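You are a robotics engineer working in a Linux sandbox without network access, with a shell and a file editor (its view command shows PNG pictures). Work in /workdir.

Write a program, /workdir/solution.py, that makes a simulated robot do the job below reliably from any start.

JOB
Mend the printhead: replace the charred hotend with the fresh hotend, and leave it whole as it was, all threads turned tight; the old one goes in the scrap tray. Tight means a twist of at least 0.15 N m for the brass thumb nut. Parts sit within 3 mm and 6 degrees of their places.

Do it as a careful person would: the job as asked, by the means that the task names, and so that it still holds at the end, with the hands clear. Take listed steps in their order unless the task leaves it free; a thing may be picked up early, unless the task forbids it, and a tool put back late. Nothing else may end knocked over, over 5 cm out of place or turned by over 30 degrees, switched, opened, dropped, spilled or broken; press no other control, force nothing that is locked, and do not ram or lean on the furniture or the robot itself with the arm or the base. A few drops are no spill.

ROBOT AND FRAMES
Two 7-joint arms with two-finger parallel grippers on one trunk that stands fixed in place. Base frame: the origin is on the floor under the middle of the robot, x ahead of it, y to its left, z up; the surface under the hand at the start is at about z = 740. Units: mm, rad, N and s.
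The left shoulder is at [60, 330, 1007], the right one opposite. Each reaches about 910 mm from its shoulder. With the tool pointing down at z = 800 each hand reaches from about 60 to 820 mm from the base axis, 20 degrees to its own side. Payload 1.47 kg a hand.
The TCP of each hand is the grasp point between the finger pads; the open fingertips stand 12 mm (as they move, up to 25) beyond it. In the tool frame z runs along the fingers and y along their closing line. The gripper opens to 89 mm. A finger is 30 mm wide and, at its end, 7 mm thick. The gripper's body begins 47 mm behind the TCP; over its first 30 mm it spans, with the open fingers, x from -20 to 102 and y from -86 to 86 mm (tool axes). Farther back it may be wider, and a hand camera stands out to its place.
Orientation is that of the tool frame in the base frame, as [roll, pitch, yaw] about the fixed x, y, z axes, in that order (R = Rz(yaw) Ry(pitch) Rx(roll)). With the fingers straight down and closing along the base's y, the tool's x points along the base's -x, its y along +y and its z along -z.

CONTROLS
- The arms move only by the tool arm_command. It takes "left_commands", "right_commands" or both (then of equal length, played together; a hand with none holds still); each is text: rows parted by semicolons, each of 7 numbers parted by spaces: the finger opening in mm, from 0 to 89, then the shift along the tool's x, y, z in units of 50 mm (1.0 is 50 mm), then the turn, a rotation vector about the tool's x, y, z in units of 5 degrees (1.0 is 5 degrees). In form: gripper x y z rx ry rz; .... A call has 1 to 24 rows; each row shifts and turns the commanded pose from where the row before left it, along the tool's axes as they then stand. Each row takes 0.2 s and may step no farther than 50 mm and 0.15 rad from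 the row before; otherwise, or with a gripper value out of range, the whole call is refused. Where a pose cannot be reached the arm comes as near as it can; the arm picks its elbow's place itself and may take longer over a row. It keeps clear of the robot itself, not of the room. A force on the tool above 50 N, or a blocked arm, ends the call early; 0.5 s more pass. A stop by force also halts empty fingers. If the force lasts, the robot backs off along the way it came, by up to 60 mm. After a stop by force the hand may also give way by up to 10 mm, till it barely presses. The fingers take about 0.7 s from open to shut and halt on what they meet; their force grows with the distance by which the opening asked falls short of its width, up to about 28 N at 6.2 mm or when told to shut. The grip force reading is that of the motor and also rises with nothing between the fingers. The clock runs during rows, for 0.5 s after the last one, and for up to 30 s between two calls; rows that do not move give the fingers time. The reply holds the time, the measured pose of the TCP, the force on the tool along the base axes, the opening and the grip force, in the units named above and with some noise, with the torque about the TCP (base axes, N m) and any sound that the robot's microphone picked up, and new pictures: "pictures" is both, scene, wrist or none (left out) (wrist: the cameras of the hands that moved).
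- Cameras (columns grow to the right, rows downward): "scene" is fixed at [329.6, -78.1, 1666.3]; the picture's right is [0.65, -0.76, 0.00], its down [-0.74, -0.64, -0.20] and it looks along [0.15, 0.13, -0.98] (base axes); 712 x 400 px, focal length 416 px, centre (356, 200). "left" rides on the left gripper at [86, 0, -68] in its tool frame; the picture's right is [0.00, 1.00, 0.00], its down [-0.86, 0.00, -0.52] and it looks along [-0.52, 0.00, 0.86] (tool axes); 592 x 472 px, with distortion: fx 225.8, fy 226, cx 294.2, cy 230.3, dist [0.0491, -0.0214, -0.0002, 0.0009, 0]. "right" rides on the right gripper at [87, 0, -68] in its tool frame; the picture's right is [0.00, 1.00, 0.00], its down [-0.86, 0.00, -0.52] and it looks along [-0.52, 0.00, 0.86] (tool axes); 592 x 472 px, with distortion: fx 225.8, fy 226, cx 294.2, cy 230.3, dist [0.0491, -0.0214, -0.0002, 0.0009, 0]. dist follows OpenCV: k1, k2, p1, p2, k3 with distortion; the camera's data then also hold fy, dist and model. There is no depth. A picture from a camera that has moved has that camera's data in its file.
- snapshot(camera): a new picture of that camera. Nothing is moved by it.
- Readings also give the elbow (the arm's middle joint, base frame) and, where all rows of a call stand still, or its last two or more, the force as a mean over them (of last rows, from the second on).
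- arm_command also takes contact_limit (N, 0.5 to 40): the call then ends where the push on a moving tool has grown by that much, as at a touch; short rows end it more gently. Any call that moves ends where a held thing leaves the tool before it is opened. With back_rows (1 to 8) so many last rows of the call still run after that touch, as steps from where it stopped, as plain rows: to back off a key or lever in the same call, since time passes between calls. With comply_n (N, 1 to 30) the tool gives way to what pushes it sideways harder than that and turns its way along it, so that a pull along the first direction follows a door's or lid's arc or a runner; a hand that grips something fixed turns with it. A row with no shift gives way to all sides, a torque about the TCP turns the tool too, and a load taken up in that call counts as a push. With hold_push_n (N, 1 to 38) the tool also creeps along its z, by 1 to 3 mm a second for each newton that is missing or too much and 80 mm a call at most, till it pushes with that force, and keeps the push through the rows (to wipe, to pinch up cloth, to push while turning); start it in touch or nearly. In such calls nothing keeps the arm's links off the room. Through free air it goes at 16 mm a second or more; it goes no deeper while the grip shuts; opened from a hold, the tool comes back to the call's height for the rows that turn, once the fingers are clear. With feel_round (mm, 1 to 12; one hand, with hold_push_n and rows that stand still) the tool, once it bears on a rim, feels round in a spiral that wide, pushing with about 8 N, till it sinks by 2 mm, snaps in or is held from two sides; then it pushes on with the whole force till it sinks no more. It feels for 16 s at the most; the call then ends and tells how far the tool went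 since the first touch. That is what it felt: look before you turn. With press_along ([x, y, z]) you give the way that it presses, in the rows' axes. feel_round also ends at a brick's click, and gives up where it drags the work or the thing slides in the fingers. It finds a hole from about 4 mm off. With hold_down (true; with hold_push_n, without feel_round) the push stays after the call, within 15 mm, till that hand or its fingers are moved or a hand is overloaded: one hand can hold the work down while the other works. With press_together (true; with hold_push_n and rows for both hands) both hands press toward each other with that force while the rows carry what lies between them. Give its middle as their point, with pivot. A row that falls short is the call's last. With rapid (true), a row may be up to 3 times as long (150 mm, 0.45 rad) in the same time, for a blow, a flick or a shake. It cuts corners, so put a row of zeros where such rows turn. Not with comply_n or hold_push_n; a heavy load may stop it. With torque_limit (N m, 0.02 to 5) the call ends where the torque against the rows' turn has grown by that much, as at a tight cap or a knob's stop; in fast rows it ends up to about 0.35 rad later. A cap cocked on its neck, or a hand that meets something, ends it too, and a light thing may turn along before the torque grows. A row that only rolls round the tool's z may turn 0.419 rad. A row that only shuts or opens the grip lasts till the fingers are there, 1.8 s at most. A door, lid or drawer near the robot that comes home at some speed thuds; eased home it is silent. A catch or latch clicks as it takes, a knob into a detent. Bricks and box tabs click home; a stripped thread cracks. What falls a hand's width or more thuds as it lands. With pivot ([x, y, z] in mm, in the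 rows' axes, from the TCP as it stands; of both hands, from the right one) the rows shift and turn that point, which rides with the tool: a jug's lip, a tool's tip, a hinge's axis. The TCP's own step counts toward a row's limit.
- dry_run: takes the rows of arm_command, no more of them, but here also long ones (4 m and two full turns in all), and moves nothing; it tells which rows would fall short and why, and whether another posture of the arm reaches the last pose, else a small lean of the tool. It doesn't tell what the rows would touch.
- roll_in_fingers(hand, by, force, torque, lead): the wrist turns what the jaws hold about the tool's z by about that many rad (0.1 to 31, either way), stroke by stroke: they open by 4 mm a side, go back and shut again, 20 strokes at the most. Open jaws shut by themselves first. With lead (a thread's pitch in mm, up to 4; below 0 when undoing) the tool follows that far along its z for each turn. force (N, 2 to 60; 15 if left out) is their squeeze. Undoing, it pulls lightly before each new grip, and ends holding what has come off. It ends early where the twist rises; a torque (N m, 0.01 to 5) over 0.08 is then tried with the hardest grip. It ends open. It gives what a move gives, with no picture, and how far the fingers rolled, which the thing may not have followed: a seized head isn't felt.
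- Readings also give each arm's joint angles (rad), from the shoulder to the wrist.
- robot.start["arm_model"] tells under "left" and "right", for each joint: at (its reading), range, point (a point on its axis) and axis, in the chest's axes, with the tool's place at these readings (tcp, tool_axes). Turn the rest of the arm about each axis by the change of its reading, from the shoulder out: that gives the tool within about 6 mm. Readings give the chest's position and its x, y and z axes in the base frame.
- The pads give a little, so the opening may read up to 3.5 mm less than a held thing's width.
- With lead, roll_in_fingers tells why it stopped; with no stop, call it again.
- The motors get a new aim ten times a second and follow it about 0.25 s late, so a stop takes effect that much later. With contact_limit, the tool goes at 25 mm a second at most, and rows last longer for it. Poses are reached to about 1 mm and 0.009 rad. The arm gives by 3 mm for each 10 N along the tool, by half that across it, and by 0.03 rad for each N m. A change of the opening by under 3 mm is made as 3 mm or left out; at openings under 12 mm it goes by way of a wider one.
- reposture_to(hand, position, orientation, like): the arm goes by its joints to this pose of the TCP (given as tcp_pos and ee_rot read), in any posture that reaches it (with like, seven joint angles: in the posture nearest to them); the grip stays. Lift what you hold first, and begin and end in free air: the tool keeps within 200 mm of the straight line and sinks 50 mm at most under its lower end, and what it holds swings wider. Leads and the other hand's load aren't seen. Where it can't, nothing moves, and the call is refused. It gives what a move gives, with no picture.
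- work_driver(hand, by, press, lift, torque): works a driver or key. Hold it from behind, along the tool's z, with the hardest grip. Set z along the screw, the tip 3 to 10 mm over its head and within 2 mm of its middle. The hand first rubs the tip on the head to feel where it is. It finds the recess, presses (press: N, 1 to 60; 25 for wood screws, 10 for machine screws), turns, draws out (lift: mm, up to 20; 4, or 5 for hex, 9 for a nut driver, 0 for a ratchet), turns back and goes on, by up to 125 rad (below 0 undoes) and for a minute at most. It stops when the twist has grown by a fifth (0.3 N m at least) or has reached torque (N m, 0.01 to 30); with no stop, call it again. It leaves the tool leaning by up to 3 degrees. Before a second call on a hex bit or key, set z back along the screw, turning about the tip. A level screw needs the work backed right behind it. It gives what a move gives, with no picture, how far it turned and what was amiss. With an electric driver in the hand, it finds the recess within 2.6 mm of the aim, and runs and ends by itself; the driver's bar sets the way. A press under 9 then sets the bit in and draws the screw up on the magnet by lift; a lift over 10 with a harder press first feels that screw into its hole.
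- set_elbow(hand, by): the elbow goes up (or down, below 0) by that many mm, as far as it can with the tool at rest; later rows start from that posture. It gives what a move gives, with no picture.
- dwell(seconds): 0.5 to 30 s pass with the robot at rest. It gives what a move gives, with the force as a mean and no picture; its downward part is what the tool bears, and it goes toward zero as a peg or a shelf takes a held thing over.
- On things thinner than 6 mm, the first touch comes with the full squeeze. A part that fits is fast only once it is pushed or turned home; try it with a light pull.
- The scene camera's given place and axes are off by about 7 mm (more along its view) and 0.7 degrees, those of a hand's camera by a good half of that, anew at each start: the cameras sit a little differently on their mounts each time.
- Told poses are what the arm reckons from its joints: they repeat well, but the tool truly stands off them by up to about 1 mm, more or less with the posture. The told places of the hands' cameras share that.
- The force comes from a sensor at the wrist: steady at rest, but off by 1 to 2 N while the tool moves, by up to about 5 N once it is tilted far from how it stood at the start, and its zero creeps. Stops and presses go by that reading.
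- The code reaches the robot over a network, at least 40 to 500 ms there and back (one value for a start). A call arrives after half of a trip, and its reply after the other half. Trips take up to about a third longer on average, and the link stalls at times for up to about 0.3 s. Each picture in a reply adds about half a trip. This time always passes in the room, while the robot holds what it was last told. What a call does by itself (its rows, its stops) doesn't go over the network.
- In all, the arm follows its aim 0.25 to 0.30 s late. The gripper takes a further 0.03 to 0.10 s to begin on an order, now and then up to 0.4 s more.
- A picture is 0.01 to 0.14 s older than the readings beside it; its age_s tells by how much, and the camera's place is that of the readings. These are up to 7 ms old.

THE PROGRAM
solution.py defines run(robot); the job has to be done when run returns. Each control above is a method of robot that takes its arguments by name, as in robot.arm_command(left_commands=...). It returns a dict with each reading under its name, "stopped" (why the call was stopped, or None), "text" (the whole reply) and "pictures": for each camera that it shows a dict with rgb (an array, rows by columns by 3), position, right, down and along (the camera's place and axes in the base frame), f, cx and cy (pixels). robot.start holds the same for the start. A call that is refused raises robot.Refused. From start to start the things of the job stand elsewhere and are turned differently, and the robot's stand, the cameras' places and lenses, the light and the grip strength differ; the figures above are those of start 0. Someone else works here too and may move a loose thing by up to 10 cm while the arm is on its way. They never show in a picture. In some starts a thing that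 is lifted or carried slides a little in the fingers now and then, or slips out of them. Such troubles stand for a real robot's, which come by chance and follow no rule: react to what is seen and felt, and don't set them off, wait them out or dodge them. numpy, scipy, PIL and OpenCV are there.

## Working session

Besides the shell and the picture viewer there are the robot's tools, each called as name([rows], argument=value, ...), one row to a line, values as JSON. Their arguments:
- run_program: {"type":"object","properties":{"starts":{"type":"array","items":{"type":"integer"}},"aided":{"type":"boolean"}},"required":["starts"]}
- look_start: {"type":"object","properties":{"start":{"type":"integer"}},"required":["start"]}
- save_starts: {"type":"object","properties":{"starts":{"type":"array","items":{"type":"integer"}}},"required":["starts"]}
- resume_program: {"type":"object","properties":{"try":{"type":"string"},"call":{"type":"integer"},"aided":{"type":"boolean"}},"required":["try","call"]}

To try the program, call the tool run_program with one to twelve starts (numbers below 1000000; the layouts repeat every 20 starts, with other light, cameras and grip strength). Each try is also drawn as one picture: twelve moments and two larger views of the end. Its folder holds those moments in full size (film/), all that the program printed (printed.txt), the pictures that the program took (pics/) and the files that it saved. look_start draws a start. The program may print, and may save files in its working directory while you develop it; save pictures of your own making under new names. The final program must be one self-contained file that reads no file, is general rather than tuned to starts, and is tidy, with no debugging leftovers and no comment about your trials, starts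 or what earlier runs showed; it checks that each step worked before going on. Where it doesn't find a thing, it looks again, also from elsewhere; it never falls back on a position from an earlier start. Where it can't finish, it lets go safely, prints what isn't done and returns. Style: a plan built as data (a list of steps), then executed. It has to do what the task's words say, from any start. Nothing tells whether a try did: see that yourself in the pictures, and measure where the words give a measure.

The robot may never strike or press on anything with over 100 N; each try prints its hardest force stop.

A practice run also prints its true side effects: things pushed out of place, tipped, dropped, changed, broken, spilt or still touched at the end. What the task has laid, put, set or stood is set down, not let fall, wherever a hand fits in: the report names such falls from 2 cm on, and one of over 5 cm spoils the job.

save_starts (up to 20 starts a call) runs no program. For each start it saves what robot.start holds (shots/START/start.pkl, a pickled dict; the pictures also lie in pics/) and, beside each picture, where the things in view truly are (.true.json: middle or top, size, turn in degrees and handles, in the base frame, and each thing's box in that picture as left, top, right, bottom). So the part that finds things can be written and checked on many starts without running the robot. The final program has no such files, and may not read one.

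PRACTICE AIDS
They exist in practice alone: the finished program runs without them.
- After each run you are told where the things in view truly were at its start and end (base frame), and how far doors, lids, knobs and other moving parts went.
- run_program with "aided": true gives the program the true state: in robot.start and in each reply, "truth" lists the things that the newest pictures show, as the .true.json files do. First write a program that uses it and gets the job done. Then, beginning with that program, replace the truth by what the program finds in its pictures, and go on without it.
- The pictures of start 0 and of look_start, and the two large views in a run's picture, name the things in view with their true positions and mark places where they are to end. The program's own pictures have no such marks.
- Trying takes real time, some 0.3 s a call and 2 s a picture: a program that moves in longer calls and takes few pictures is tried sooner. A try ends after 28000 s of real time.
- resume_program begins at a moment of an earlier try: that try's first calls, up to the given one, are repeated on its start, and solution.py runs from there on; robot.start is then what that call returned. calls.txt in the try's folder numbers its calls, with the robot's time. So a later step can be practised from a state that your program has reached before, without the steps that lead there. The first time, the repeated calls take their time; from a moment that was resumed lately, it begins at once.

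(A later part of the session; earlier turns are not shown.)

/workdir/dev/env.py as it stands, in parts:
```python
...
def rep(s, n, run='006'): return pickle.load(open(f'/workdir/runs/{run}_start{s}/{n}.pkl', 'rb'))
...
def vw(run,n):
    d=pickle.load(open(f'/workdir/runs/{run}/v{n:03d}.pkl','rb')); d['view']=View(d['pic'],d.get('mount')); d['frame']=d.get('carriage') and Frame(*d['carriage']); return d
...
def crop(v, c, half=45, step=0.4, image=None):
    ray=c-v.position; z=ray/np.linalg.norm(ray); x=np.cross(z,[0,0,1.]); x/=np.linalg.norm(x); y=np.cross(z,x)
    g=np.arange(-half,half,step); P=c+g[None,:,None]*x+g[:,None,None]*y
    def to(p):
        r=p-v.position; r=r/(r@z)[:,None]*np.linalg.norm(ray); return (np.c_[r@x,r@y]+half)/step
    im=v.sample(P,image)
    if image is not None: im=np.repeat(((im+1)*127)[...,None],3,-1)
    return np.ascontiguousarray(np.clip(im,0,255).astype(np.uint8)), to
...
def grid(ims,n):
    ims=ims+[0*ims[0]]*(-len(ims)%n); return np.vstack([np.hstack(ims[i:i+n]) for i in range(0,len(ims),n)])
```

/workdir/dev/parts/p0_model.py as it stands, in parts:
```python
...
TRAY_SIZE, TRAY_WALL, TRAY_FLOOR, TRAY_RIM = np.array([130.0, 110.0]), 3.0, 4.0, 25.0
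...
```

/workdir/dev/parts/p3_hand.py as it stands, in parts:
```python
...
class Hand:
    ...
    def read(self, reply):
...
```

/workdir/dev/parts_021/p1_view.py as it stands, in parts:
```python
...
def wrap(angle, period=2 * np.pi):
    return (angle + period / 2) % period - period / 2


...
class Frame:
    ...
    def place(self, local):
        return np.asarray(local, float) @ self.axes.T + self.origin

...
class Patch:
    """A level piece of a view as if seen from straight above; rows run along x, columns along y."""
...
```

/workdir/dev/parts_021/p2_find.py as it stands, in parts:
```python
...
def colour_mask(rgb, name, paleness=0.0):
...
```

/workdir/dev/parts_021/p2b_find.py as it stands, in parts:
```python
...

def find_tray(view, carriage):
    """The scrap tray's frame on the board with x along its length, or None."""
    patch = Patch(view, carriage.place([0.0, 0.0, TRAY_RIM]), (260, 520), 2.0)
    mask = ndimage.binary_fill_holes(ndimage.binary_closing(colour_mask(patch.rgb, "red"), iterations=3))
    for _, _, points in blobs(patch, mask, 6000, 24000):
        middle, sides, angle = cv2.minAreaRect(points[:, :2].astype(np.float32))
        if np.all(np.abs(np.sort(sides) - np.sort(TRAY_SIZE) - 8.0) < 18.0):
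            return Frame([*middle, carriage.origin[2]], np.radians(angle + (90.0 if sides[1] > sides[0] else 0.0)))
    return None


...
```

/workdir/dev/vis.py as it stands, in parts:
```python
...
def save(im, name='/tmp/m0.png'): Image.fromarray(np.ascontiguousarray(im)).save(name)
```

run_program(starts=[0,1,4,5,6,7,10,11,13,14,18,19], aided=true)

```text
start 0: the program ran to its end; ended at 1102 s after 616 calls; force stops 0; side effects: none; picture: runs/023_start0/film.png
truly, at the start (base frame, mm): fresh hotend middle [492.0, -155.0, 760.0], turned -132.0 degrees; hotend clamp middle [540.0, 20.0, 783.0], turned -90.0 degrees; brass thumb nut middle [540.0, 47.0, 797.0], turned -90.0 degrees; brass thumb nut middle [540.0, -7.0, 797.0], turned -90.0 degrees; charred hotend middle [516.0, 20.0, 776.0], turned -90.0 degrees; scrap top [540.0, 210.0, 753.0], turned -90.0 degrees; scrap tray middle [540.0, 210.0, 761.0], turned -90.0 degrees; printhead carriage middle [540.0, 20.0, 776.0], turned -90.0 degrees; printhead service board middle [540.0, 20.0, 752.0], turned -90.0 degrees; printhead leaflet middle [805.0, 20.0, 873.0], turned -90.0 degrees
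truly, at the end (base frame, mm): fresh hotend middle [516.0, 19.0, 776.0], turned -90.0 degrees; hotend clamp middle [540.0, 20.0, 783.0], turned -90.0 degrees; brass thumb nut middle [540.0, 47.0, 797.0], turned -106.0 degrees; brass thumb nut middle [540.0, -7.0, 797.0], turned 114.0 degrees; charred hotend middle [542.0, 211.0, 764.0], turned -90.0 degrees; scrap top [540.0, 211.0, 753.0], turned -90.0 degrees; scrap tray middle [540.0, 211.0, 761.0], turned -90.0 degrees
take off the clamp: dev drop of the clamp
lay the charred hotend in the scrap tray: dev drop of the charred hotend
lay the charred hotend in the scrap tray: the charred hotend slipped out of the fingers
put the clamp back: dev drop of the clamp
screw the left thumb nut on tight: the left thumb nut slipped out of the fingers
The printhead is mended.

start 1: the program ran to its end; ended at 1233 s after 668 calls; force stops 0; side effects: none; picture: runs/023_start1/film.png
truly, at the start (base frame, mm): fresh hotend middle [443.0, -117.0, 760.0], turned -15.0 degrees; hotend clamp middle [490.0, 20.0, 783.0], turned -90.0 degrees; brass thumb nut middle [490.0, 47.0, 797.0], turned -90.0 degrees; brass thumb nut middle [490.0, -7.0, 797.0], turned -90.0 degrees; charred hotend middle [466.0, 20.0, 776.0], turned -90.0 degrees; scrap top [490.0, 210.0, 753.0], turned -90.0 degrees; scrap tray middle [490.0, 210.0, 761.0], turned -90.0 degrees; printhead carriage middle [490.0, 20.0, 776.0], turned -90.0 degrees; printhead service board middle [490.0, 20.0, 752.0], turned -90.0 degrees; printhead leaflet middle [799.0, 33.0, 873.0], turned -92.0 degrees
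truly, at the end (base frame, mm): fresh hotend middle [466.0, 20.0, 776.0], turned -90.0 degrees; hotend clamp middle [490.0, 20.0, 783.0], turned -90.0 degrees; brass thumb nut middle [490.0, 47.0, 797.0], turned 161.0 degrees; brass thumb nut middle [490.0, -7.0, 797.0], turned -13.0 degrees; charred hotend middle [476.0, 248.0, 764.0], turned 92.0 degrees; scrap top [490.0, 210.0, 753.0], turned -90.0 degrees; scrap tray middle [490.0, 210.0, 761.0], turned -90.0 degrees; printhead carriage middle [490.0, 20.0, 776.0], turned -90.0 degrees; printhead service board middle [490.0, 20.0, 752.0], turned -90.0 degrees
take off the clamp: dev drop of the clamp
lay the charred hotend in the scrap tray: dev drop of the charred hotend
seat the fresh hotend: dev drop of the fresh hotend
seat the fresh hotend: the fingers did not get the fresh hotend
put the clamp back: dev drop of the clamp
screw the right thumb nut on tight: the right thumb nut slipped out of the fingers
The printhead is mended.

start 4: the program ran to its end; ended at 1103 s after 648 calls; force stops 0; side effects: none; picture: runs/023_start4/film.png
truly, at the start (base frame, mm): fresh hotend middle [551.0, -218.0, 760.0], turned 135.0 degrees; hotend clamp middle [540.0, 20.0, 783.0], turned -90.0 degrees; brass thumb nut middle [540.0, 47.0, 797.0], turned -90.0 degrees; brass thumb nut middle [540.0, -7.0, 797.0], turned -90.0 degrees; charred hotend middle [516.0, 20.0, 776.0], turned -90.0 degrees; scrap top [540.0, 210.0, 753.0], turned -90.0 degrees; scrap tray middle [540.0, 210.0, 761.0], turned -90.0 degrees; printhead carriage middle [540.0, 20.0, 776.0], turned -90.0 degrees; printhead service board middle [540.0, 20.0, 752.0], turned -90.0 degrees
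truly, at the end (base frame, mm): fresh hotend middle [516.0, 20.0, 776.0], turned -90.0 degrees; hotend clamp middle [541.0, 20.0, 783.0], turned -90.0 degrees; brass thumb nut middle [540.0, 47.0, 797.0], turned -175.0 degrees; brass thumb nut middle [540.0, -7.0, 797.0], turned 111.0 degrees; charred hotend middle [541.0, 207.0, 764.0], turned -90.0 degrees; scrap top [540.0, 210.0, 753.0], turned -90.0 degrees; scrap tray middle [540.0, 210.0, 761.0], turned -90.0 degrees
lay the charred hotend in the scrap tray: dev drop of the charred hotend
seat the fresh hotend: dev drop of the fresh hotend
put the clamp back: dev drop of the clamp
The printhead is mended.

start 5: the program ran to its end; ended at 1350 s after 689 calls; force stops 0; side effects: none; picture: runs/023_start5/film.png
truly, at the start (base frame, mm): fresh hotend middle [470.0, -183.0, 760.0], turned -179.0 degrees; hotend clamp middle [490.0, 20.0, 783.0], turned -90.0 degrees; brass thumb nut middle [490.0, 47.0, 797.0], turned -90.0 degrees; brass thumb nut middle [490.0, -7.0, 797.0], turned -90.0 degrees; charred hotend middle [466.0, 20.0, 776.0], turned -90.0 degrees; scrap top [490.0, 210.0, 753.0], turned -90.0 degrees; printhead carriage middle [490.0, 20.0, 776.0], turned -90.0 degrees; printhead service board middle [490.0, 20.0, 752.0], turned -90.0 degrees; scrap tray middle [490.0, 210.0, 761.0], turned -90.0 degrees; printhead leaflet middle [755.0, 20.0, 873.0], turned -90.0 degrees
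truly, at the end (base frame, mm): fresh hotend middle [466.0, 20.0, 776.0], turned -91.0 degrees; hotend clamp middle [490.0, 20.0, 783.0], turned -91.0 degrees; brass thumb nut middle [490.0, 47.0, 797.0], turned 179.0 degrees; brass thumb nut middle [490.0, -7.0, 797.0], turned 112.0 degrees; charred hotend middle [492.0, 209.0, 764.0], turned 90.0 degrees; scrap top [490.0, 210.0, 753.0], turned -90.0 degrees; scrap tray middle [490.0, 210.0, 761.0], turned -90.0 degrees; printhead carriage middle [490.0, 20.0, 776.0], turned -90.0 degrees; printhead service board middle [490.0, 20.0, 752.0], turned -90.0 degrees
take off the clamp: dev drop of the clamp
lay the charred hotend in the scrap tray: dev drop of the charred hotend
lay the charred hotend in the scrap tray: the fingers do not get round the charred hotend
seat the fresh hotend: the fingers do not get round the fresh hotend
seat the fresh hotend: dev drop of the fresh hotend
put the clamp back: dev drop of the clamp
The printhead is mended.

start 6: the program ran to its end; ended at 948 s after 537 calls; force stops 0; side effects: none; picture: runs/023_start6/film.png
truly, at the start (base frame, mm): fresh hotend middle [567.0, -163.0, 760.0], turned -171.0 degrees; hotend clamp middle [640.0, 20.0, 783.0], turned -90.0 degrees; brass thumb nut middle [640.0, 47.0, 797.0], turned -90.0 degrees; brass thumb nut middle [640.0, -7.0, 797.0], turned -90.0 degrees; charred hotend middle [616.0, 20.0, 776.0], turned -90.0 degrees; scrap top [640.0, 210.0, 753.0], turned -90.0 degrees; scrap tray middle [640.0, 210.0, 761.0], turned -90.0 degrees; printhead carriage middle [640.0, 20.0, 776.0], turned -90.0 degrees; printhead service board middle [640.0, 20.0, 752.0], turned -90.0 degrees
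truly, at the end (base frame, mm): fresh hotend middle [616.0, 20.0, 776.0], turned -90.0 degrees; hotend clamp middle [640.0, 20.0, 783.0], turned -90.0 degrees; brass thumb nut middle [640.0, 47.0, 797.0], turned 126.0 degrees; brass thumb nut middle [640.0, -7.0, 797.0], turned 116.0 degrees; charred hotend middle [619.0, 218.0, 764.0], turned 90.0 degrees; scrap top [639.0, 210.0, 753.0], turned -90.0 degrees; scrap tray middle [639.0, 210.0, 761.0], turned -90.0 degrees
take off the clamp: dev drop of the clamp
lay the charred hotend in the scrap tray: dev drop of the charred hotend
put the clamp back: dev drop of the clamp
The printhead is mended.

start 7: the program ran to its end; ended at 1196 s after 644 calls; force stops 0; side effects: none; picture: runs/023_start7/film.png
truly, at the start (base frame, mm): fresh hotend middle [660.0, -223.0, 760.0], turned 126.0 degrees; hotend clamp middle [640.0, -30.0, 783.0], turned -90.0 degrees; brass thumb nut middle [640.0, -3.0, 797.0], turned -90.0 degrees; brass thumb nut middle [640.0, -57.0, 797.0], turned -90.0 degrees; charred hotend middle [616.0, -30.0, 776.0], turned -90.0 degrees; scrap top [640.0, 160.0, 753.0], turned -90.0 degrees; scrap tray middle [640.0, 160.0, 761.0], turned -90.0 degrees; printhead carriage middle [640.0, -30.0, 776.0], turned -90.0 degrees; printhead service board middle [640.0, -30.0, 752.0], turned -90.0 degrees
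truly, at the end (base frame, mm): fresh hotend middle [616.0, -30.0, 776.0], turned -91.0 degrees; hotend clamp middle [640.0, -31.0, 783.0], turned -90.0 degrees; brass thumb nut middle [640.0, -3.0, 797.0], turned 115.0 degrees; brass thumb nut middle [640.0, -57.0, 797.0], turned 118.0 degrees; charred hotend middle [641.0, 152.0, 764.0], turned 90.0 degrees; scrap top [640.0, 160.0, 753.0], turned -90.0 degrees; scrap tray middle [640.0, 160.0, 761.0], turned -90.0 degrees
take off the clamp: dev drop of the clamp
lay the charred hotend in the scrap tray: dev drop of the charred hotend
put the clamp back: dev drop of the clamp
The printhead is mended.

start 10: the program ran to its end; ended at 968 s after 536 calls; force stops 0; side effects: none; picture: runs/023_start10/film.png
truly, at the start (base frame, mm): fresh hotend middle [485.0, -173.0, 760.0], turned -99.0 degrees; hotend clamp middle [440.0, 70.0, 783.0], turned -90.0 degrees; brass thumb nut middle [440.0, 97.0, 797.0], turned -90.0 degrees; brass thumb nut middle [440.0, 43.0, 797.0], turned -90.0 degrees; charred hotend middle [416.0, 70.0, 776.0], turned -90.0 degrees; scrap top [440.0, 260.0, 753.0], turned -90.0 degrees; scrap tray middle [440.0, 260.0, 761.0], turned -90.0 degrees; printhead carriage middle [440.0, 70.0, 776.0], turned -90.0 degrees; printhead service board middle [440.0, 70.0, 752.0], turned -90.0 degrees; printhead leaflet middle [705.0, 70.0, 873.0], turned -90.0 degrees
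truly, at the end (base frame, mm): fresh hotend middle [416.0, 71.0, 776.0], turned -90.0 degrees; hotend clamp middle [440.0, 70.0, 783.0], turned -91.0 degrees; brass thumb nut middle [440.0, 97.0, 797.0], turned 164.0 degrees; brass thumb nut middle [440.0, 43.0, 797.0], turned 91.0 degrees; charred hotend middle [415.0, 257.0, 764.0], turned -95.0 degrees; scrap top [440.0, 260.0, 753.0], turned -90.0 degrees; scrap tray middle [440.0, 260.0, 761.0], turned -90.0 degrees; printhead carriage middle [440.0, 70.0, 776.0], turned -90.0 degrees; printhead service board middle [440.0, 70.0, 752.0], turned -90.0 degrees
take off the clamp: dev drop of the clamp
lay the charred hotend in the scrap tray: dev drop of the charred hotend
put the clamp back: dev drop of the clamp
The printhead is mended.

start 11: the program ran to its end; ended at 691 s after 386 calls; force stops 0; side effects: none; picture: runs/023_start11/film.png
truly, at the start (base frame, mm): fresh hotend middle [400.0, -151.0, 760.0], turned 80.0 degrees; hotend clamp middle [490.0, -30.0, 783.0], turned -90.0 degrees; brass thumb nut middle [490.0, -3.0, 797.0], turned -90.0 degrees; brass thumb nut middle [490.0, -57.0, 797.0], turned -90.0 degrees; charred hotend middle [466.0, -30.0, 776.0], turned -90.0 degrees; scrap top [490.0, 160.0, 753.0], turned -90.0 degrees; scrap tray middle [490.0, 160.0, 761.0], turned -90.0 degrees; printhead carriage middle [490.0, -30.0, 776.0], turned -90.0 degrees; printhead service board middle [490.0, -30.0, 752.0], turned -90.0 degrees; printhead leaflet middle [797.0, 12.0, 873.0], turned -90.0 degrees
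truly, at the end (base frame, mm): fresh hotend middle [400.0, -151.0, 760.0], turned 80.0 degrees; hotend clamp middle [392.0, 54.0, 756.0], turned -89.0 degrees; brass thumb nut middle [530.0, 83.0, 756.0], turned 27.0 degrees; brass thumb nut middle [490.0, -113.0, 756.0], turned -55.0 degrees; charred hotend middle [448.0, 93.0, 760.0], turned -93.0 degrees; scrap top [490.0, 160.0, 753.0], turned -90.0 degrees; scrap tray middle [490.0, 160.0, 761.0], turned -90.0 degrees; printhead carriage middle [490.0, -30.0, 776.0], turned -90.0 degrees; printhead service board middle [490.0, -30.0, 752.0], turned -90.0 degrees
take off the clamp: dev drop of the clamp
lay the charred hotend in the scrap tray: dev drop of the charred hotend
lay the charred hotend in the scrap tray: the fingers do not get round the charred hotend
lay the charred hotend in the scrap tray: the fingers do not get round the charred hotend
lay the charred hotend in the scrap tray: the fingers do not get round the charred hotend
lay the charred hotend in the scrap tray: the fingers do not get round the charred hotend
lay the charred hotend in the scrap tray: the fingers do not get round the charred hotend
lay the charred hotend in the scrap tray: the fingers do not get round the charred hotend
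lay the charred hotend in the scrap tray: the fingers do not get round the charred hotend
Not done: lay the charred hotend in the scrap tray; seat the fresh hotend; put the clamp back; screw the left thumb nut on tight; screw the right thumb nut on tight

start 13: the program ran to its end; ended at 1032 s after 580 calls; force stops 0; side effects: none; picture: runs/023_start13/film.png
truly, at the start (base frame, mm): fresh hotend middle [470.0, -280.0, 760.0], turned -133.0 degrees; hotend clamp middle [490.0, -30.0, 783.0], turned -90.0 degrees; brass thumb nut middle [490.0, -3.0, 797.0], turned -90.0 degrees; brass thumb nut middle [490.0, -57.0, 797.0], turned -90.0 degrees; charred hotend middle [466.0, -30.0, 776.0], turned -90.0 degrees; scrap top [490.0, 160.0, 753.0], turned -90.0 degrees; scrap tray middle [490.0, 160.0, 761.0], turned -90.0 degrees; printhead carriage middle [490.0, -30.0, 776.0], turned -90.0 degrees; printhead service board middle [490.0, -30.0, 752.0], turned -90.0 degrees; printhead leaflet middle [755.0, -30.0, 873.0], turned -90.0 degrees
truly, at the end (base frame, mm): fresh hotend middle [466.0, -30.0, 776.0], turned -90.0 degrees; hotend clamp middle [490.0, -30.0, 783.0], turned -90.0 degrees; brass thumb nut middle [490.0, -3.0, 797.0], turned 179.0 degrees; brass thumb nut middle [490.0, -57.0, 797.0], turned 111.0 degrees; charred hotend middle [479.0, 136.0, 764.0], turned 87.0 degrees; scrap top [489.0, 160.0, 753.0], turned -90.0 degrees; scrap tray middle [489.0, 160.0, 761.0], turned -90.0 degrees; printhead carriage middle [490.0, -30.0, 776.0], turned -90.0 degrees; printhead service board middle [490.0, -30.0, 752.0], turned -90.0 degrees
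take off the clamp: dev drop of the clamp
lay the charred hotend in the scrap tray: dev drop of the charred hotend
seat the fresh hotend: dev drop of the fresh hotend
put the clamp back: dev drop of the clamp
put the clamp back: the fingers do not get round the clamp
The printhead is mended.

start 14: the program ran to its end; ended at 936 s after 505 calls; force stops 0; side effects: none; picture: runs/023_start14/film.png
truly, at the start (base frame, mm): fresh hotend middle [596.0, -259.0, 760.0], turned 90.0 degrees; hotend clamp middle [640.0, -30.0, 783.0], turned -90.0 degrees; brass thumb nut middle [640.0, -3.0, 797.0], turned -90.0 degrees; brass thumb nut middle [640.0, -57.0, 797.0], turned -90.0 degrees; charred hotend middle [616.0, -30.0, 776.0], turned -90.0 degrees; scrap top [640.0, 160.0, 753.0], turned -90.0 degrees; scrap tray middle [640.0, 160.0, 761.0], turned -90.0 degrees; printhead carriage middle [640.0, -30.0, 776.0], turned -90.0 degrees; printhead service board middle [640.0, -30.0, 752.0], turned -90.0 degrees
truly, at the end (base frame, mm): fresh hotend middle [616.0, -30.0, 776.0], turned -90.0 degrees; hotend clamp middle [640.0, -30.0, 783.0], turned -90.0 degrees; brass thumb nut middle [640.0, -3.0, 797.0], turned 162.0 degrees; brass thumb nut middle [640.0, -57.0, 797.0], turned 119.0 degrees; charred hotend middle [624.0, 162.0, 764.0], turned -81.0 degrees; scrap top [640.0, 160.0, 753.0], turned -90.0 degrees; scrap tray middle [640.0, 160.0, 761.0], turned -90.0 degrees
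take off the clamp: dev drop of the clamp
lay the charred hotend in the scrap tray: dev drop of the charred hotend
The printhead is mended.

start 18: the program ran to its end; ended at 1196 s after 680 calls; force stops 0; side effects: none; picture: runs/023_start18/film.png
truly, at the start (base frame, mm): fresh hotend middle [526.0, -171.0, 760.0], turned -86.0 degrees; hotend clamp middle [540.0, 70.0, 783.0], turned -90.0 degrees; brass thumb nut middle [540.0, 97.0, 797.0], turned -90.0 degrees; brass thumb nut middle [540.0, 43.0, 797.0], turned -90.0 degrees; charred hotend middle [516.0, 70.0, 776.0], turned -90.0 degrees; scrap top [540.0, 260.0, 753.0], turned -90.0 degrees; printhead carriage middle [540.0, 70.0, 776.0], turned -90.0 degrees; scrap tray middle [540.0, 260.0, 761.0], turned -90.0 degrees; printhead service board middle [540.0, 70.0, 752.0], turned -90.0 degrees
truly, at the end (base frame, mm): fresh hotend middle [516.0, 70.0, 776.0], turned -1.0 degrees; hotend clamp middle [540.0, 69.0, 783.0], turned -90.0 degrees; brass thumb nut middle [540.0, 97.0, 797.0], turned 102.0 degrees; brass thumb nut middle [540.0, 43.0, 797.0], turned -26.0 degrees; charred hotend middle [538.0, 257.0, 764.0], turned -89.0 degrees; scrap top [540.0, 260.0, 753.0], turned -90.0 degrees; scrap tray middle [540.0, 260.0, 761.0], turned -90.0 degrees; printhead carriage middle [540.0, 70.0, 776.0], turned -90.0 degrees; printhead service board middle [540.0, 70.0, 752.0], turned -90.0 degrees
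take off the clamp: dev drop of the clamp
lay the charred hotend in the scrap tray: dev drop of the charred hotend
seat the fresh hotend: dev drop of the fresh hotend
put the clamp back: dev drop of the clamp
The printhead is mended.

start 19: the program ran to its end; ended at 1145 s after 566 calls; force stops 0; side effects: none; picture: runs/023_start19/film.png
truly, at the start (base frame, mm): fresh hotend middle [550.0, -236.0, 760.0], turned 95.0 degrees; hotend clamp middle [590.0, -30.0, 783.0], turned -90.0 degrees; brass thumb nut middle [590.0, -3.0, 797.0], turned -90.0 degrees; brass thumb nut middle [590.0, -57.0, 797.0], turned -90.0 degrees; charred hotend middle [566.0, -30.0, 776.0], turned -90.0 degrees; scrap top [590.0, 160.0, 753.0], turned -90.0 degrees; scrap tray middle [590.0, 160.0, 761.0], turned -90.0 degrees; printhead carriage middle [590.0, -30.0, 776.0], turned -90.0 degrees; printhead service board middle [590.0, -30.0, 752.0], turned -90.0 degrees
truly, at the end (base frame, mm): fresh hotend middle [566.0, -29.0, 776.0], turned -90.0 degrees; hotend clamp middle [590.0, -30.0, 783.0], turned -90.0 degrees; brass thumb nut middle [590.0, -3.0, 797.0], turned 163.0 degrees; brass thumb nut middle [590.0, -57.0, 797.0], turned 117.0 degrees; charred hotend middle [571.0, 164.0, 764.0], turned -91.0 degrees; scrap top [590.0, 160.0, 753.0], turned -90.0 degrees; scrap tray middle [590.0, 160.0, 761.0], turned -90.0 degrees
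take off the clamp: dev drop of the clamp
lay the charred hotend in the scrap tray: dev drop of the charred hotend
seat the fresh hotend: dev drop of the fresh hotend
put the clamp back: dev drop of the clamp
The printhead is mended.
```

```bash
cd /workdir/runs; for s in 11 5; do echo "=== $s"; sed -n '/STEP 10/,/STEP 11/p' 023_start$s/log.txt | awk '/^# (TROUBLE|LOCATED|grip|DROPPED|set down|tray|free)/ || /TOUCH/ || / g0 .* o /&&/ l 1 g0/' | grep -v TROUBLE | cut -c1-140 | head -44; done; grep -o 'fresh\[[^ ]*' 023_start18/log.txt | uniq | tail -4; cat > /tmp/t2.py <<'E'
exec(open('/workdir/dev/env.py').read())
ims=[]
for run,part,half in (('023_start11','charred',70),('023_start18','right thumb',0)):
    L=[eval(l) for l in open(f'/workdir/runs/{run}/located.txt')]
    e=[x for x in L if part in x['part']][-1]
    for n in e['looks']:
        d=vw(run,n); c=np.array(e['pose'][0]) if half else d['frame'].place([-24,0,27.])
        ims.append(crop(d['view'],c,half=60,step=60/150)[0][:300,:300])
save(grid(ims,4))
E
python3 /tmp/t2.py
```

```text
=== 11
# tray [  1.76 189.99   0.  ] -0.231
# grip [-28.  -0.   0.] -180.0 [16.   6.6  0.   1.   0. ] cost -3.0 clear 9.4
194 347.4 l 1 g0 [437.4, -29.2, 794.9] y-180.0 j0.50 F [0.2, 0.5, -0.8] T 0.0 o 15.6
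196 349.9 l 1 g0 [415.4, -29.0, 811.8] y-179.9 j0.56 F [0.7, 0.4, -0.5] T 0.01 o 15.6
# DROPPED charred hotend [-26.08 188.85  85.44]
# tray [  2.65 183.99   0.  ] -0.204
# LOCATED char [-41.53 122.45  11.43] az -3 tilt 1 rating 1.823 ('err', [-0.5, -0.3, 1.1], -93.0, 19)
# grip [-37.  -0.   0.] 177.0 [16.  6.  3.  0.  0.] cost 16.384 clear -20.0
# LOCATED nut [-0.54 82.5   7.66] az 8 tilt 7 rating 2.024 ('err', [-0.4, -0.1, 1.3], 12.0, 0)
# grip [2. 0. 0.] 75.0 [25.   5.6  0.   1.   0. ] cost -2.761 clear 3.4
# free place [ 40.5 112.2   0. ]
234 414.9 l 1 g0 [488.5, 52.9, 777.7] y75.4 j-0.93 F [-0.9, 0.4, 0.1] T 0.0 o 24.8
238 422.2 l 11 g0 [530.2, 82.5, 777.6] y89.9 j-0.79 F [0.1, 0.9, -0.3] T 0.0 o 24.8 contact_limit=3.0 TOUCH
# set down True -0.228
# LOCATED char [-41.31 122.61  11.77] az -3 tilt 2 rating 1.832 ('err', [-0.3, -0.1, 1.4], -93.0, 19)
# grip [-37.   0.   0.] 177.0 [16.  6.  3.  0.  0.] cost 15.91 clear -20.0
256 453.4 l 7 g27 [410.7, 94.7, 798.7] y176.8 j0.69 F [-0.3, 0.6, 0.7] T 0.01 o 26.8 contact_limit=3.0 TOUCH
# tray [  2.65 183.99   0.  ] -0.204
# LOCATED char [-41.26 122.62  11.4 ] az -3 tilt 2 rating 1.844 ('err', [-0.2, -0.1, 1.1], -93.0, 19)
# grip [ 0. -9.  0.] 87.0 [70.   5.   7.2  0.   0. ] cost 18.43 clear -8.672
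277 492.6 l 6 g81 [447.4, 83.5, 776.9] y86.9 j-0.68 F [0.2, 0.5, -0.1] T 0.0 o 80.8 contact_limit=3.0 TOUCH
# tray [  2.65 183.99   0.  ] -0.204
# LOCATED char [-41.24 122.52  11.65] az -3 tilt 2 rating 1.822 ('err', [-0.2, -0.2, 1.3], -93.0, 19)
# grip [-37.   0.   0.] -3.0 [16.  6.  3.  0.  0.] cost 27.106 clear -20.0
298 528.7 l 7 g27 [409.9, 94.6, 798.8] y-3.1 j-2.03 F [0.0, 0.8, 0.3] T 0.02 o 26.8 contact_limit=3.0 TOUCH
# tray [  2.65 183.99   0.  ] -0.204
# LOCATED char [-41.23 122.43  11.59] az -3 tilt 3 rating 1.788 ('err', [-0.2, -0.3, 1.2], -93.0, 19)
# grip [-37.  -0.   0.] -4.0 [16.  6.  3.  0.  0.] cost 26.959 clear -20.0
319 570.3 l 6 g27 [410.5, 94.6, 798.7] y-3.1 j-2.50 F [0.0, 1.0, 0.5] T 0.02 o 26.8 contact_limit=3.0 TOUCH
# tray [  2.65 183.99   0.  ] -0.204
# LOCATED char [-41.38 122.51  11.88] az -3 tilt 2 rating 1.813 ('err', [-0.4, -0.2, 1.5], -93.0, 19)
# grip [-37.   0.   0.] -3.0 [16.  6.  3.  0.  0.] cost 26.792 clear -20.0
340 608.5 l 7 g27 [411.1, 94.7, 799.0] y-3.3 j-2.27 F [0.2, 0.3, 0.4] T 0.02 o 27.2 contact_limit=3.0 TOUCH
# tray [  2.65 183.99   0.  ] -0.204
# LOCATED char [-41.32 122.59  12.09] az -3 tilt 3 rating 1.798 ('err', [-0.3, -0.1, 1.7], -93.0, 19)
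# grip [-37.   0.   0.] -3.0 [16.  6.  3.  0.  0.] cost 26.95 clear -20.0
361 645.5 l 7 g27 [410.9, 95.7, 799.1] y-3.2 j-2.00 F [0.1, 0.8, 0.7] T 0.01 o 26.8 contact_limit=3.0 TOUCH
# tray [  2.65 183.99   0.  ] -0.204
# LOCATED char [-41.26 122.77  11.3 ] az -3 tilt 2 rating 1.775 ('err', [-0.2, 0.1, 1.0], -93.0, 19)
# grip [-37.  -0.   0.] -3.0 [16.  6.  3.  0.  0.] cost 26.958 clear -20.0
382 684.7 l 6 g27 [410.7, 95.3, 798.7] y-3.2 j-2.51 F [0.2, 1.1, 0.7] T 0.01 o 26.8 contact_limit=3.0 TOUCH
=== 5
# tray [  1.48 188.     0.  ] 179.855
# grip [-28.   0.   0.] -180.0 [16.   6.6  0.   1.   0. ] cost -3.0 clear 9.4
192 381.9 l 1 g0 [438.9, 20.4, 795.8] y-179.9 j0.42 F [0.3, -0.1, -0.2] T 0.03 o 15.6
194 384.8 l 1 g0 [417.4, 20.7, 812.3] y-179.9 j0.48 F [0.3, 0.0, -0.5] T 0.01 o 15.6
# DROPPED charred hotend [-39.64 142.23  86.54]
# tray [  1.48 188.     0.  ] 179.855
# LOCATED char [-32.74 116.88  11.59] az 16 tilt 2 rating 1.249 ('err', [0.3, 0.5, 1.4], 106.0, 159)
# grip [-33.   0.   0.] -164.0 [16.   6.6  0.7  1.   0. ] cost 11.189 clear -8.6
# LOCATED nut [-0.65 82.57  7.56] az 4 tilt 10 rating 2.016 ('err', [-0.6, 0.2, 1.4], -7.0, 0)
# grip [2. 0. 0.] 75.0 [25.   5.6  0.   1.   0. ] cost -2.632 clear 3.4
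# free place [45.  83.7  0. ]
232 456.1 l 1 g0 [489.6, 103.2, 777.5] y74.9 j-1.19 F [0.2, -0.2, -0.1] T 0.01 o 25.0
236 463.7 l 11 g0 [534.5, 104.2, 777.5] y90.3 j-0.96 F [0.2, -0.2, 0.0] T 0.01 o 25.0 contact_limit=3.0 TOUCH
# set down True -0.128
# LOCATED char [-32.78 117.01  11.49] az 16 tilt 2 rating 1.354 ('err', [0.2, 0.6, 1.3], 106.0, 159)
# grip [-33.   0.   0.] -164.0 [16.   6.6  0.7  1.   0. ] cost 11.031 clear -8.6
254 496.3 l 7 g27 [425.7, 128.5, 788.8] y-164.2 j0.85 F [0.0, -0.2, -0.1] T 0.02 o 26.9 contact_limit=3.0 TOUCH
# tray [  1.48 188.     0.  ] 179.855
# LOCATED char [-32.86 116.98  11.4 ] az 16 tilt 3 rating 1.327 ('err', [0.1, 0.6, 1.3], 106.0, 159)
# grip [  0. -12.   0.] 106.0 [70.   5.   8.1  0.   0. ] cost 18.73 clear -19.0
276 541.0 l 1 g0 [460.5, 126.1, 773.3] y106.1 j-0.57 F [0.2, -0.2, 0.0] T 0.01 o 69.8
280 548.9 l 11 g0 [491.9, 196.6, 777.5] y90.0 j-1.03 F [0.0, -0.3, 0.3] T 0.02 o 69.8 contact_limit=3.0 TOUCH
# set down True 0.152
# tray [  1.48 188.     0.  ] 179.855
# LOCATED char [  2.37 188.15  15.32] az -0 tilt 3 rating 1.397 ('err', [0.2, -0.2, 1.2], 90.0, 162)
fresh[472,-66,760]y91t94
fresh[517,70,793]y-144t90
fresh[516,71,776]y11t90
fresh[516,71,776]y-1t90
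```

View /tmp/m0.png

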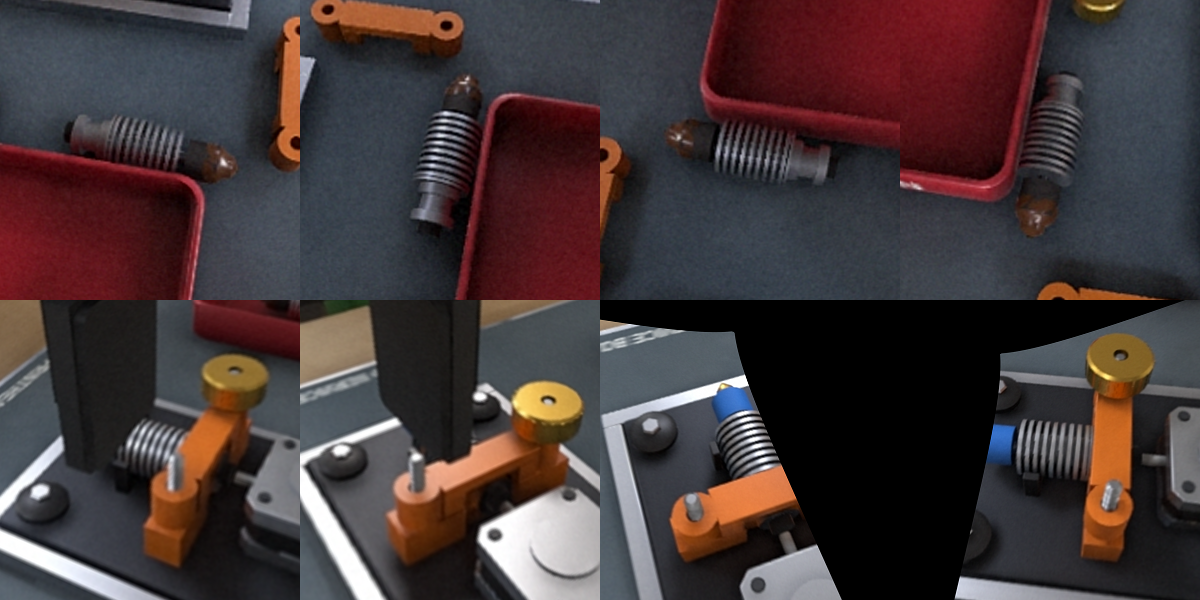

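```bash
cd /workdir/dev; python3 - <<'E'
from ed import rep, sub
P='parts/p4_parts.py'; H='parts/p5_handling.py'; S='parts/p6_steps.py'
rep('parts/p2b_find.py' if 'def find_tray' in open('parts/p2b_find.py').read() else 'parts/p2_find.py',
'''    patch = Patch(view, carriage.place([0.0, 0.0, TRAY_RIM]), (260, 520), 2.0)
    mask = ndimage.binary_fill_holes(ndimage.binary_closing(colour_mask(patch.rgb, "red"), iterations=3))
''','''    patch = Patch(view, carriage.place([0.0, 0.0, TRAY_RIM]), (260, 520), 1.0)
    mask = ndimage.binary_fill_holes(ndimage.binary_closing(colour_mask(patch.rgb, "red"), iterations=4))
    mask = cv2.morphologyEx(mask.astype(np.uint8), cv2.MORPH_OPEN, cv2.getStructuringElement(cv2.MORPH_ELLIPSE, (81, 81))) > 0
''')
E
cat > /tmp/t1.py <<'E'
exec(open('/workdir/dev/env.py').read())
import re
R=[]
for d in sorted(glob.glob('/workdir/runs/02[23]_start*')):
    run=d.split('/')[-1]; L=open(d+'/log.txt').read().split('\n'); out=[]
    for i,l in enumerate(L):
        if l.startswith('# tray'):
            m=re.match(r'# (\d+) look',L[i-1]); v=vw(run,int(m.group(1))); t=find_tray(v['view'],v['frame'])
            tr=[x for x in v['truth'] if x['name']=='scrap tray'][0]
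            out.append('None' if t is None else '%.1f,%.1f,%.1f'%(*(t.origin-tr['centre'])[:2],np.degrees(wrap(t.yaw-np.radians(tr['yaw']+90),np.pi))))
    print(run[2:],' '.join(out[:5]))
E
python3 /tmp/t1.py
```

```text
2_start10 1.4,-0.2,0.0 0.6,-0.4,0.0 1.7,-0.7,0.0 1.2,-1.2,0.0 1.2,-0.7,0.0
2_start12 1.0,-0.1,0.0 1.6,-0.6,0.0 1.3,-0.8,0.0
2_start15 1.0,0.0,0.0 1.6,-0.7,0.0 1.6,-1.2,0.0 1.6,-0.7,0.0 1.6,-0.2,0.0
2_start16 1.7,-0.6,0.0 1.6,-0.8,0.0 0.7,-0.6,0.0
2_start17 2.6,-0.8,0.0 2.5,-1.2,0.0 2.1,-0.4,0.0
2_start2 1.1,-0.7,0.0 1.2,-0.1,0.0 1.2,0.1,0.0
2_start3 1.1,-0.8,0.0 1.1,-0.9,0.0 1.3,-0.9,0.0
2_start4 0.7,-1.5,0.0 0.8,-1.0,0.0 1.0,-1.0,0.0 1.5,-1.0,0.0 0.5,-2.0,0.0
2_start6 0.2,0.9,0.0 -0.2,0.8,0.0 -0.0,1.1,0.0
2_start7 1.0,-2.5,0.0 0.8,-2.5,0.0 0.2,-1.9,0.0 1.2,-4.4,0.0 1.2,-0.9,-1.0
2_start8 1.7,-1.2,0.0 1.6,-0.7,0.0 1.5,-0.8,0.0
2_start9 1.1,-0.6,0.0
3_start0 0.7,-1.0,0.0 0.4,-0.9,0.0 1.4,-0.9,0.0 1.4,-0.4,0.0 0.9,-0.9,0.0
3_start1 0.8,0.3,0.0 1.2,-0.8,0.0 0.5,0.5,0.0
3_start10 1.3,-0.7,0.0 0.8,-0.6,0.0 0.8,-0.6,0.0
3_start11 0.1,-1.0,0.0 0.4,-0.1,0.0 0.5,-1.6,0.0 0.5,-3.1,0.0 1.0,-1.1,0.0
3_start13 1.0,0.0,0.0 1.0,0.3,0.0 1.8,0.2,0.0
3_start14 0.7,-0.9,0.0 1.4,-0.7,0.0 1.0,-0.8,0.0
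3_start18 2.1,1.0,0.0 2.2,1.1,0.0 1.7,0.2,0.0
3_start19 2.0,-0.8,0.0 2.3,-0.8,0.0 2.4,-0.7,0.0
3_start4 1.5,-1.4,0.0 0.6,-0.8,0.0 0.9,-1.3,0.0 1.4,-0.8,0.0
3_start5 0.5,-1.3,0.0 1.5,-0.7,0.0 1.7,-0.8,0.0 0.7,-1.3,0.0 1.3,-0.3,-1.4
3_start6 -0.8,1.4,0.0 0.5,0.3,0.0 -0.3,0.4,0.0
3_start7 1.0,-2.0,0.0 0.7,-1.9,0.0 0.5,-1.2,0.0 1.0,-1.7,0.0
```

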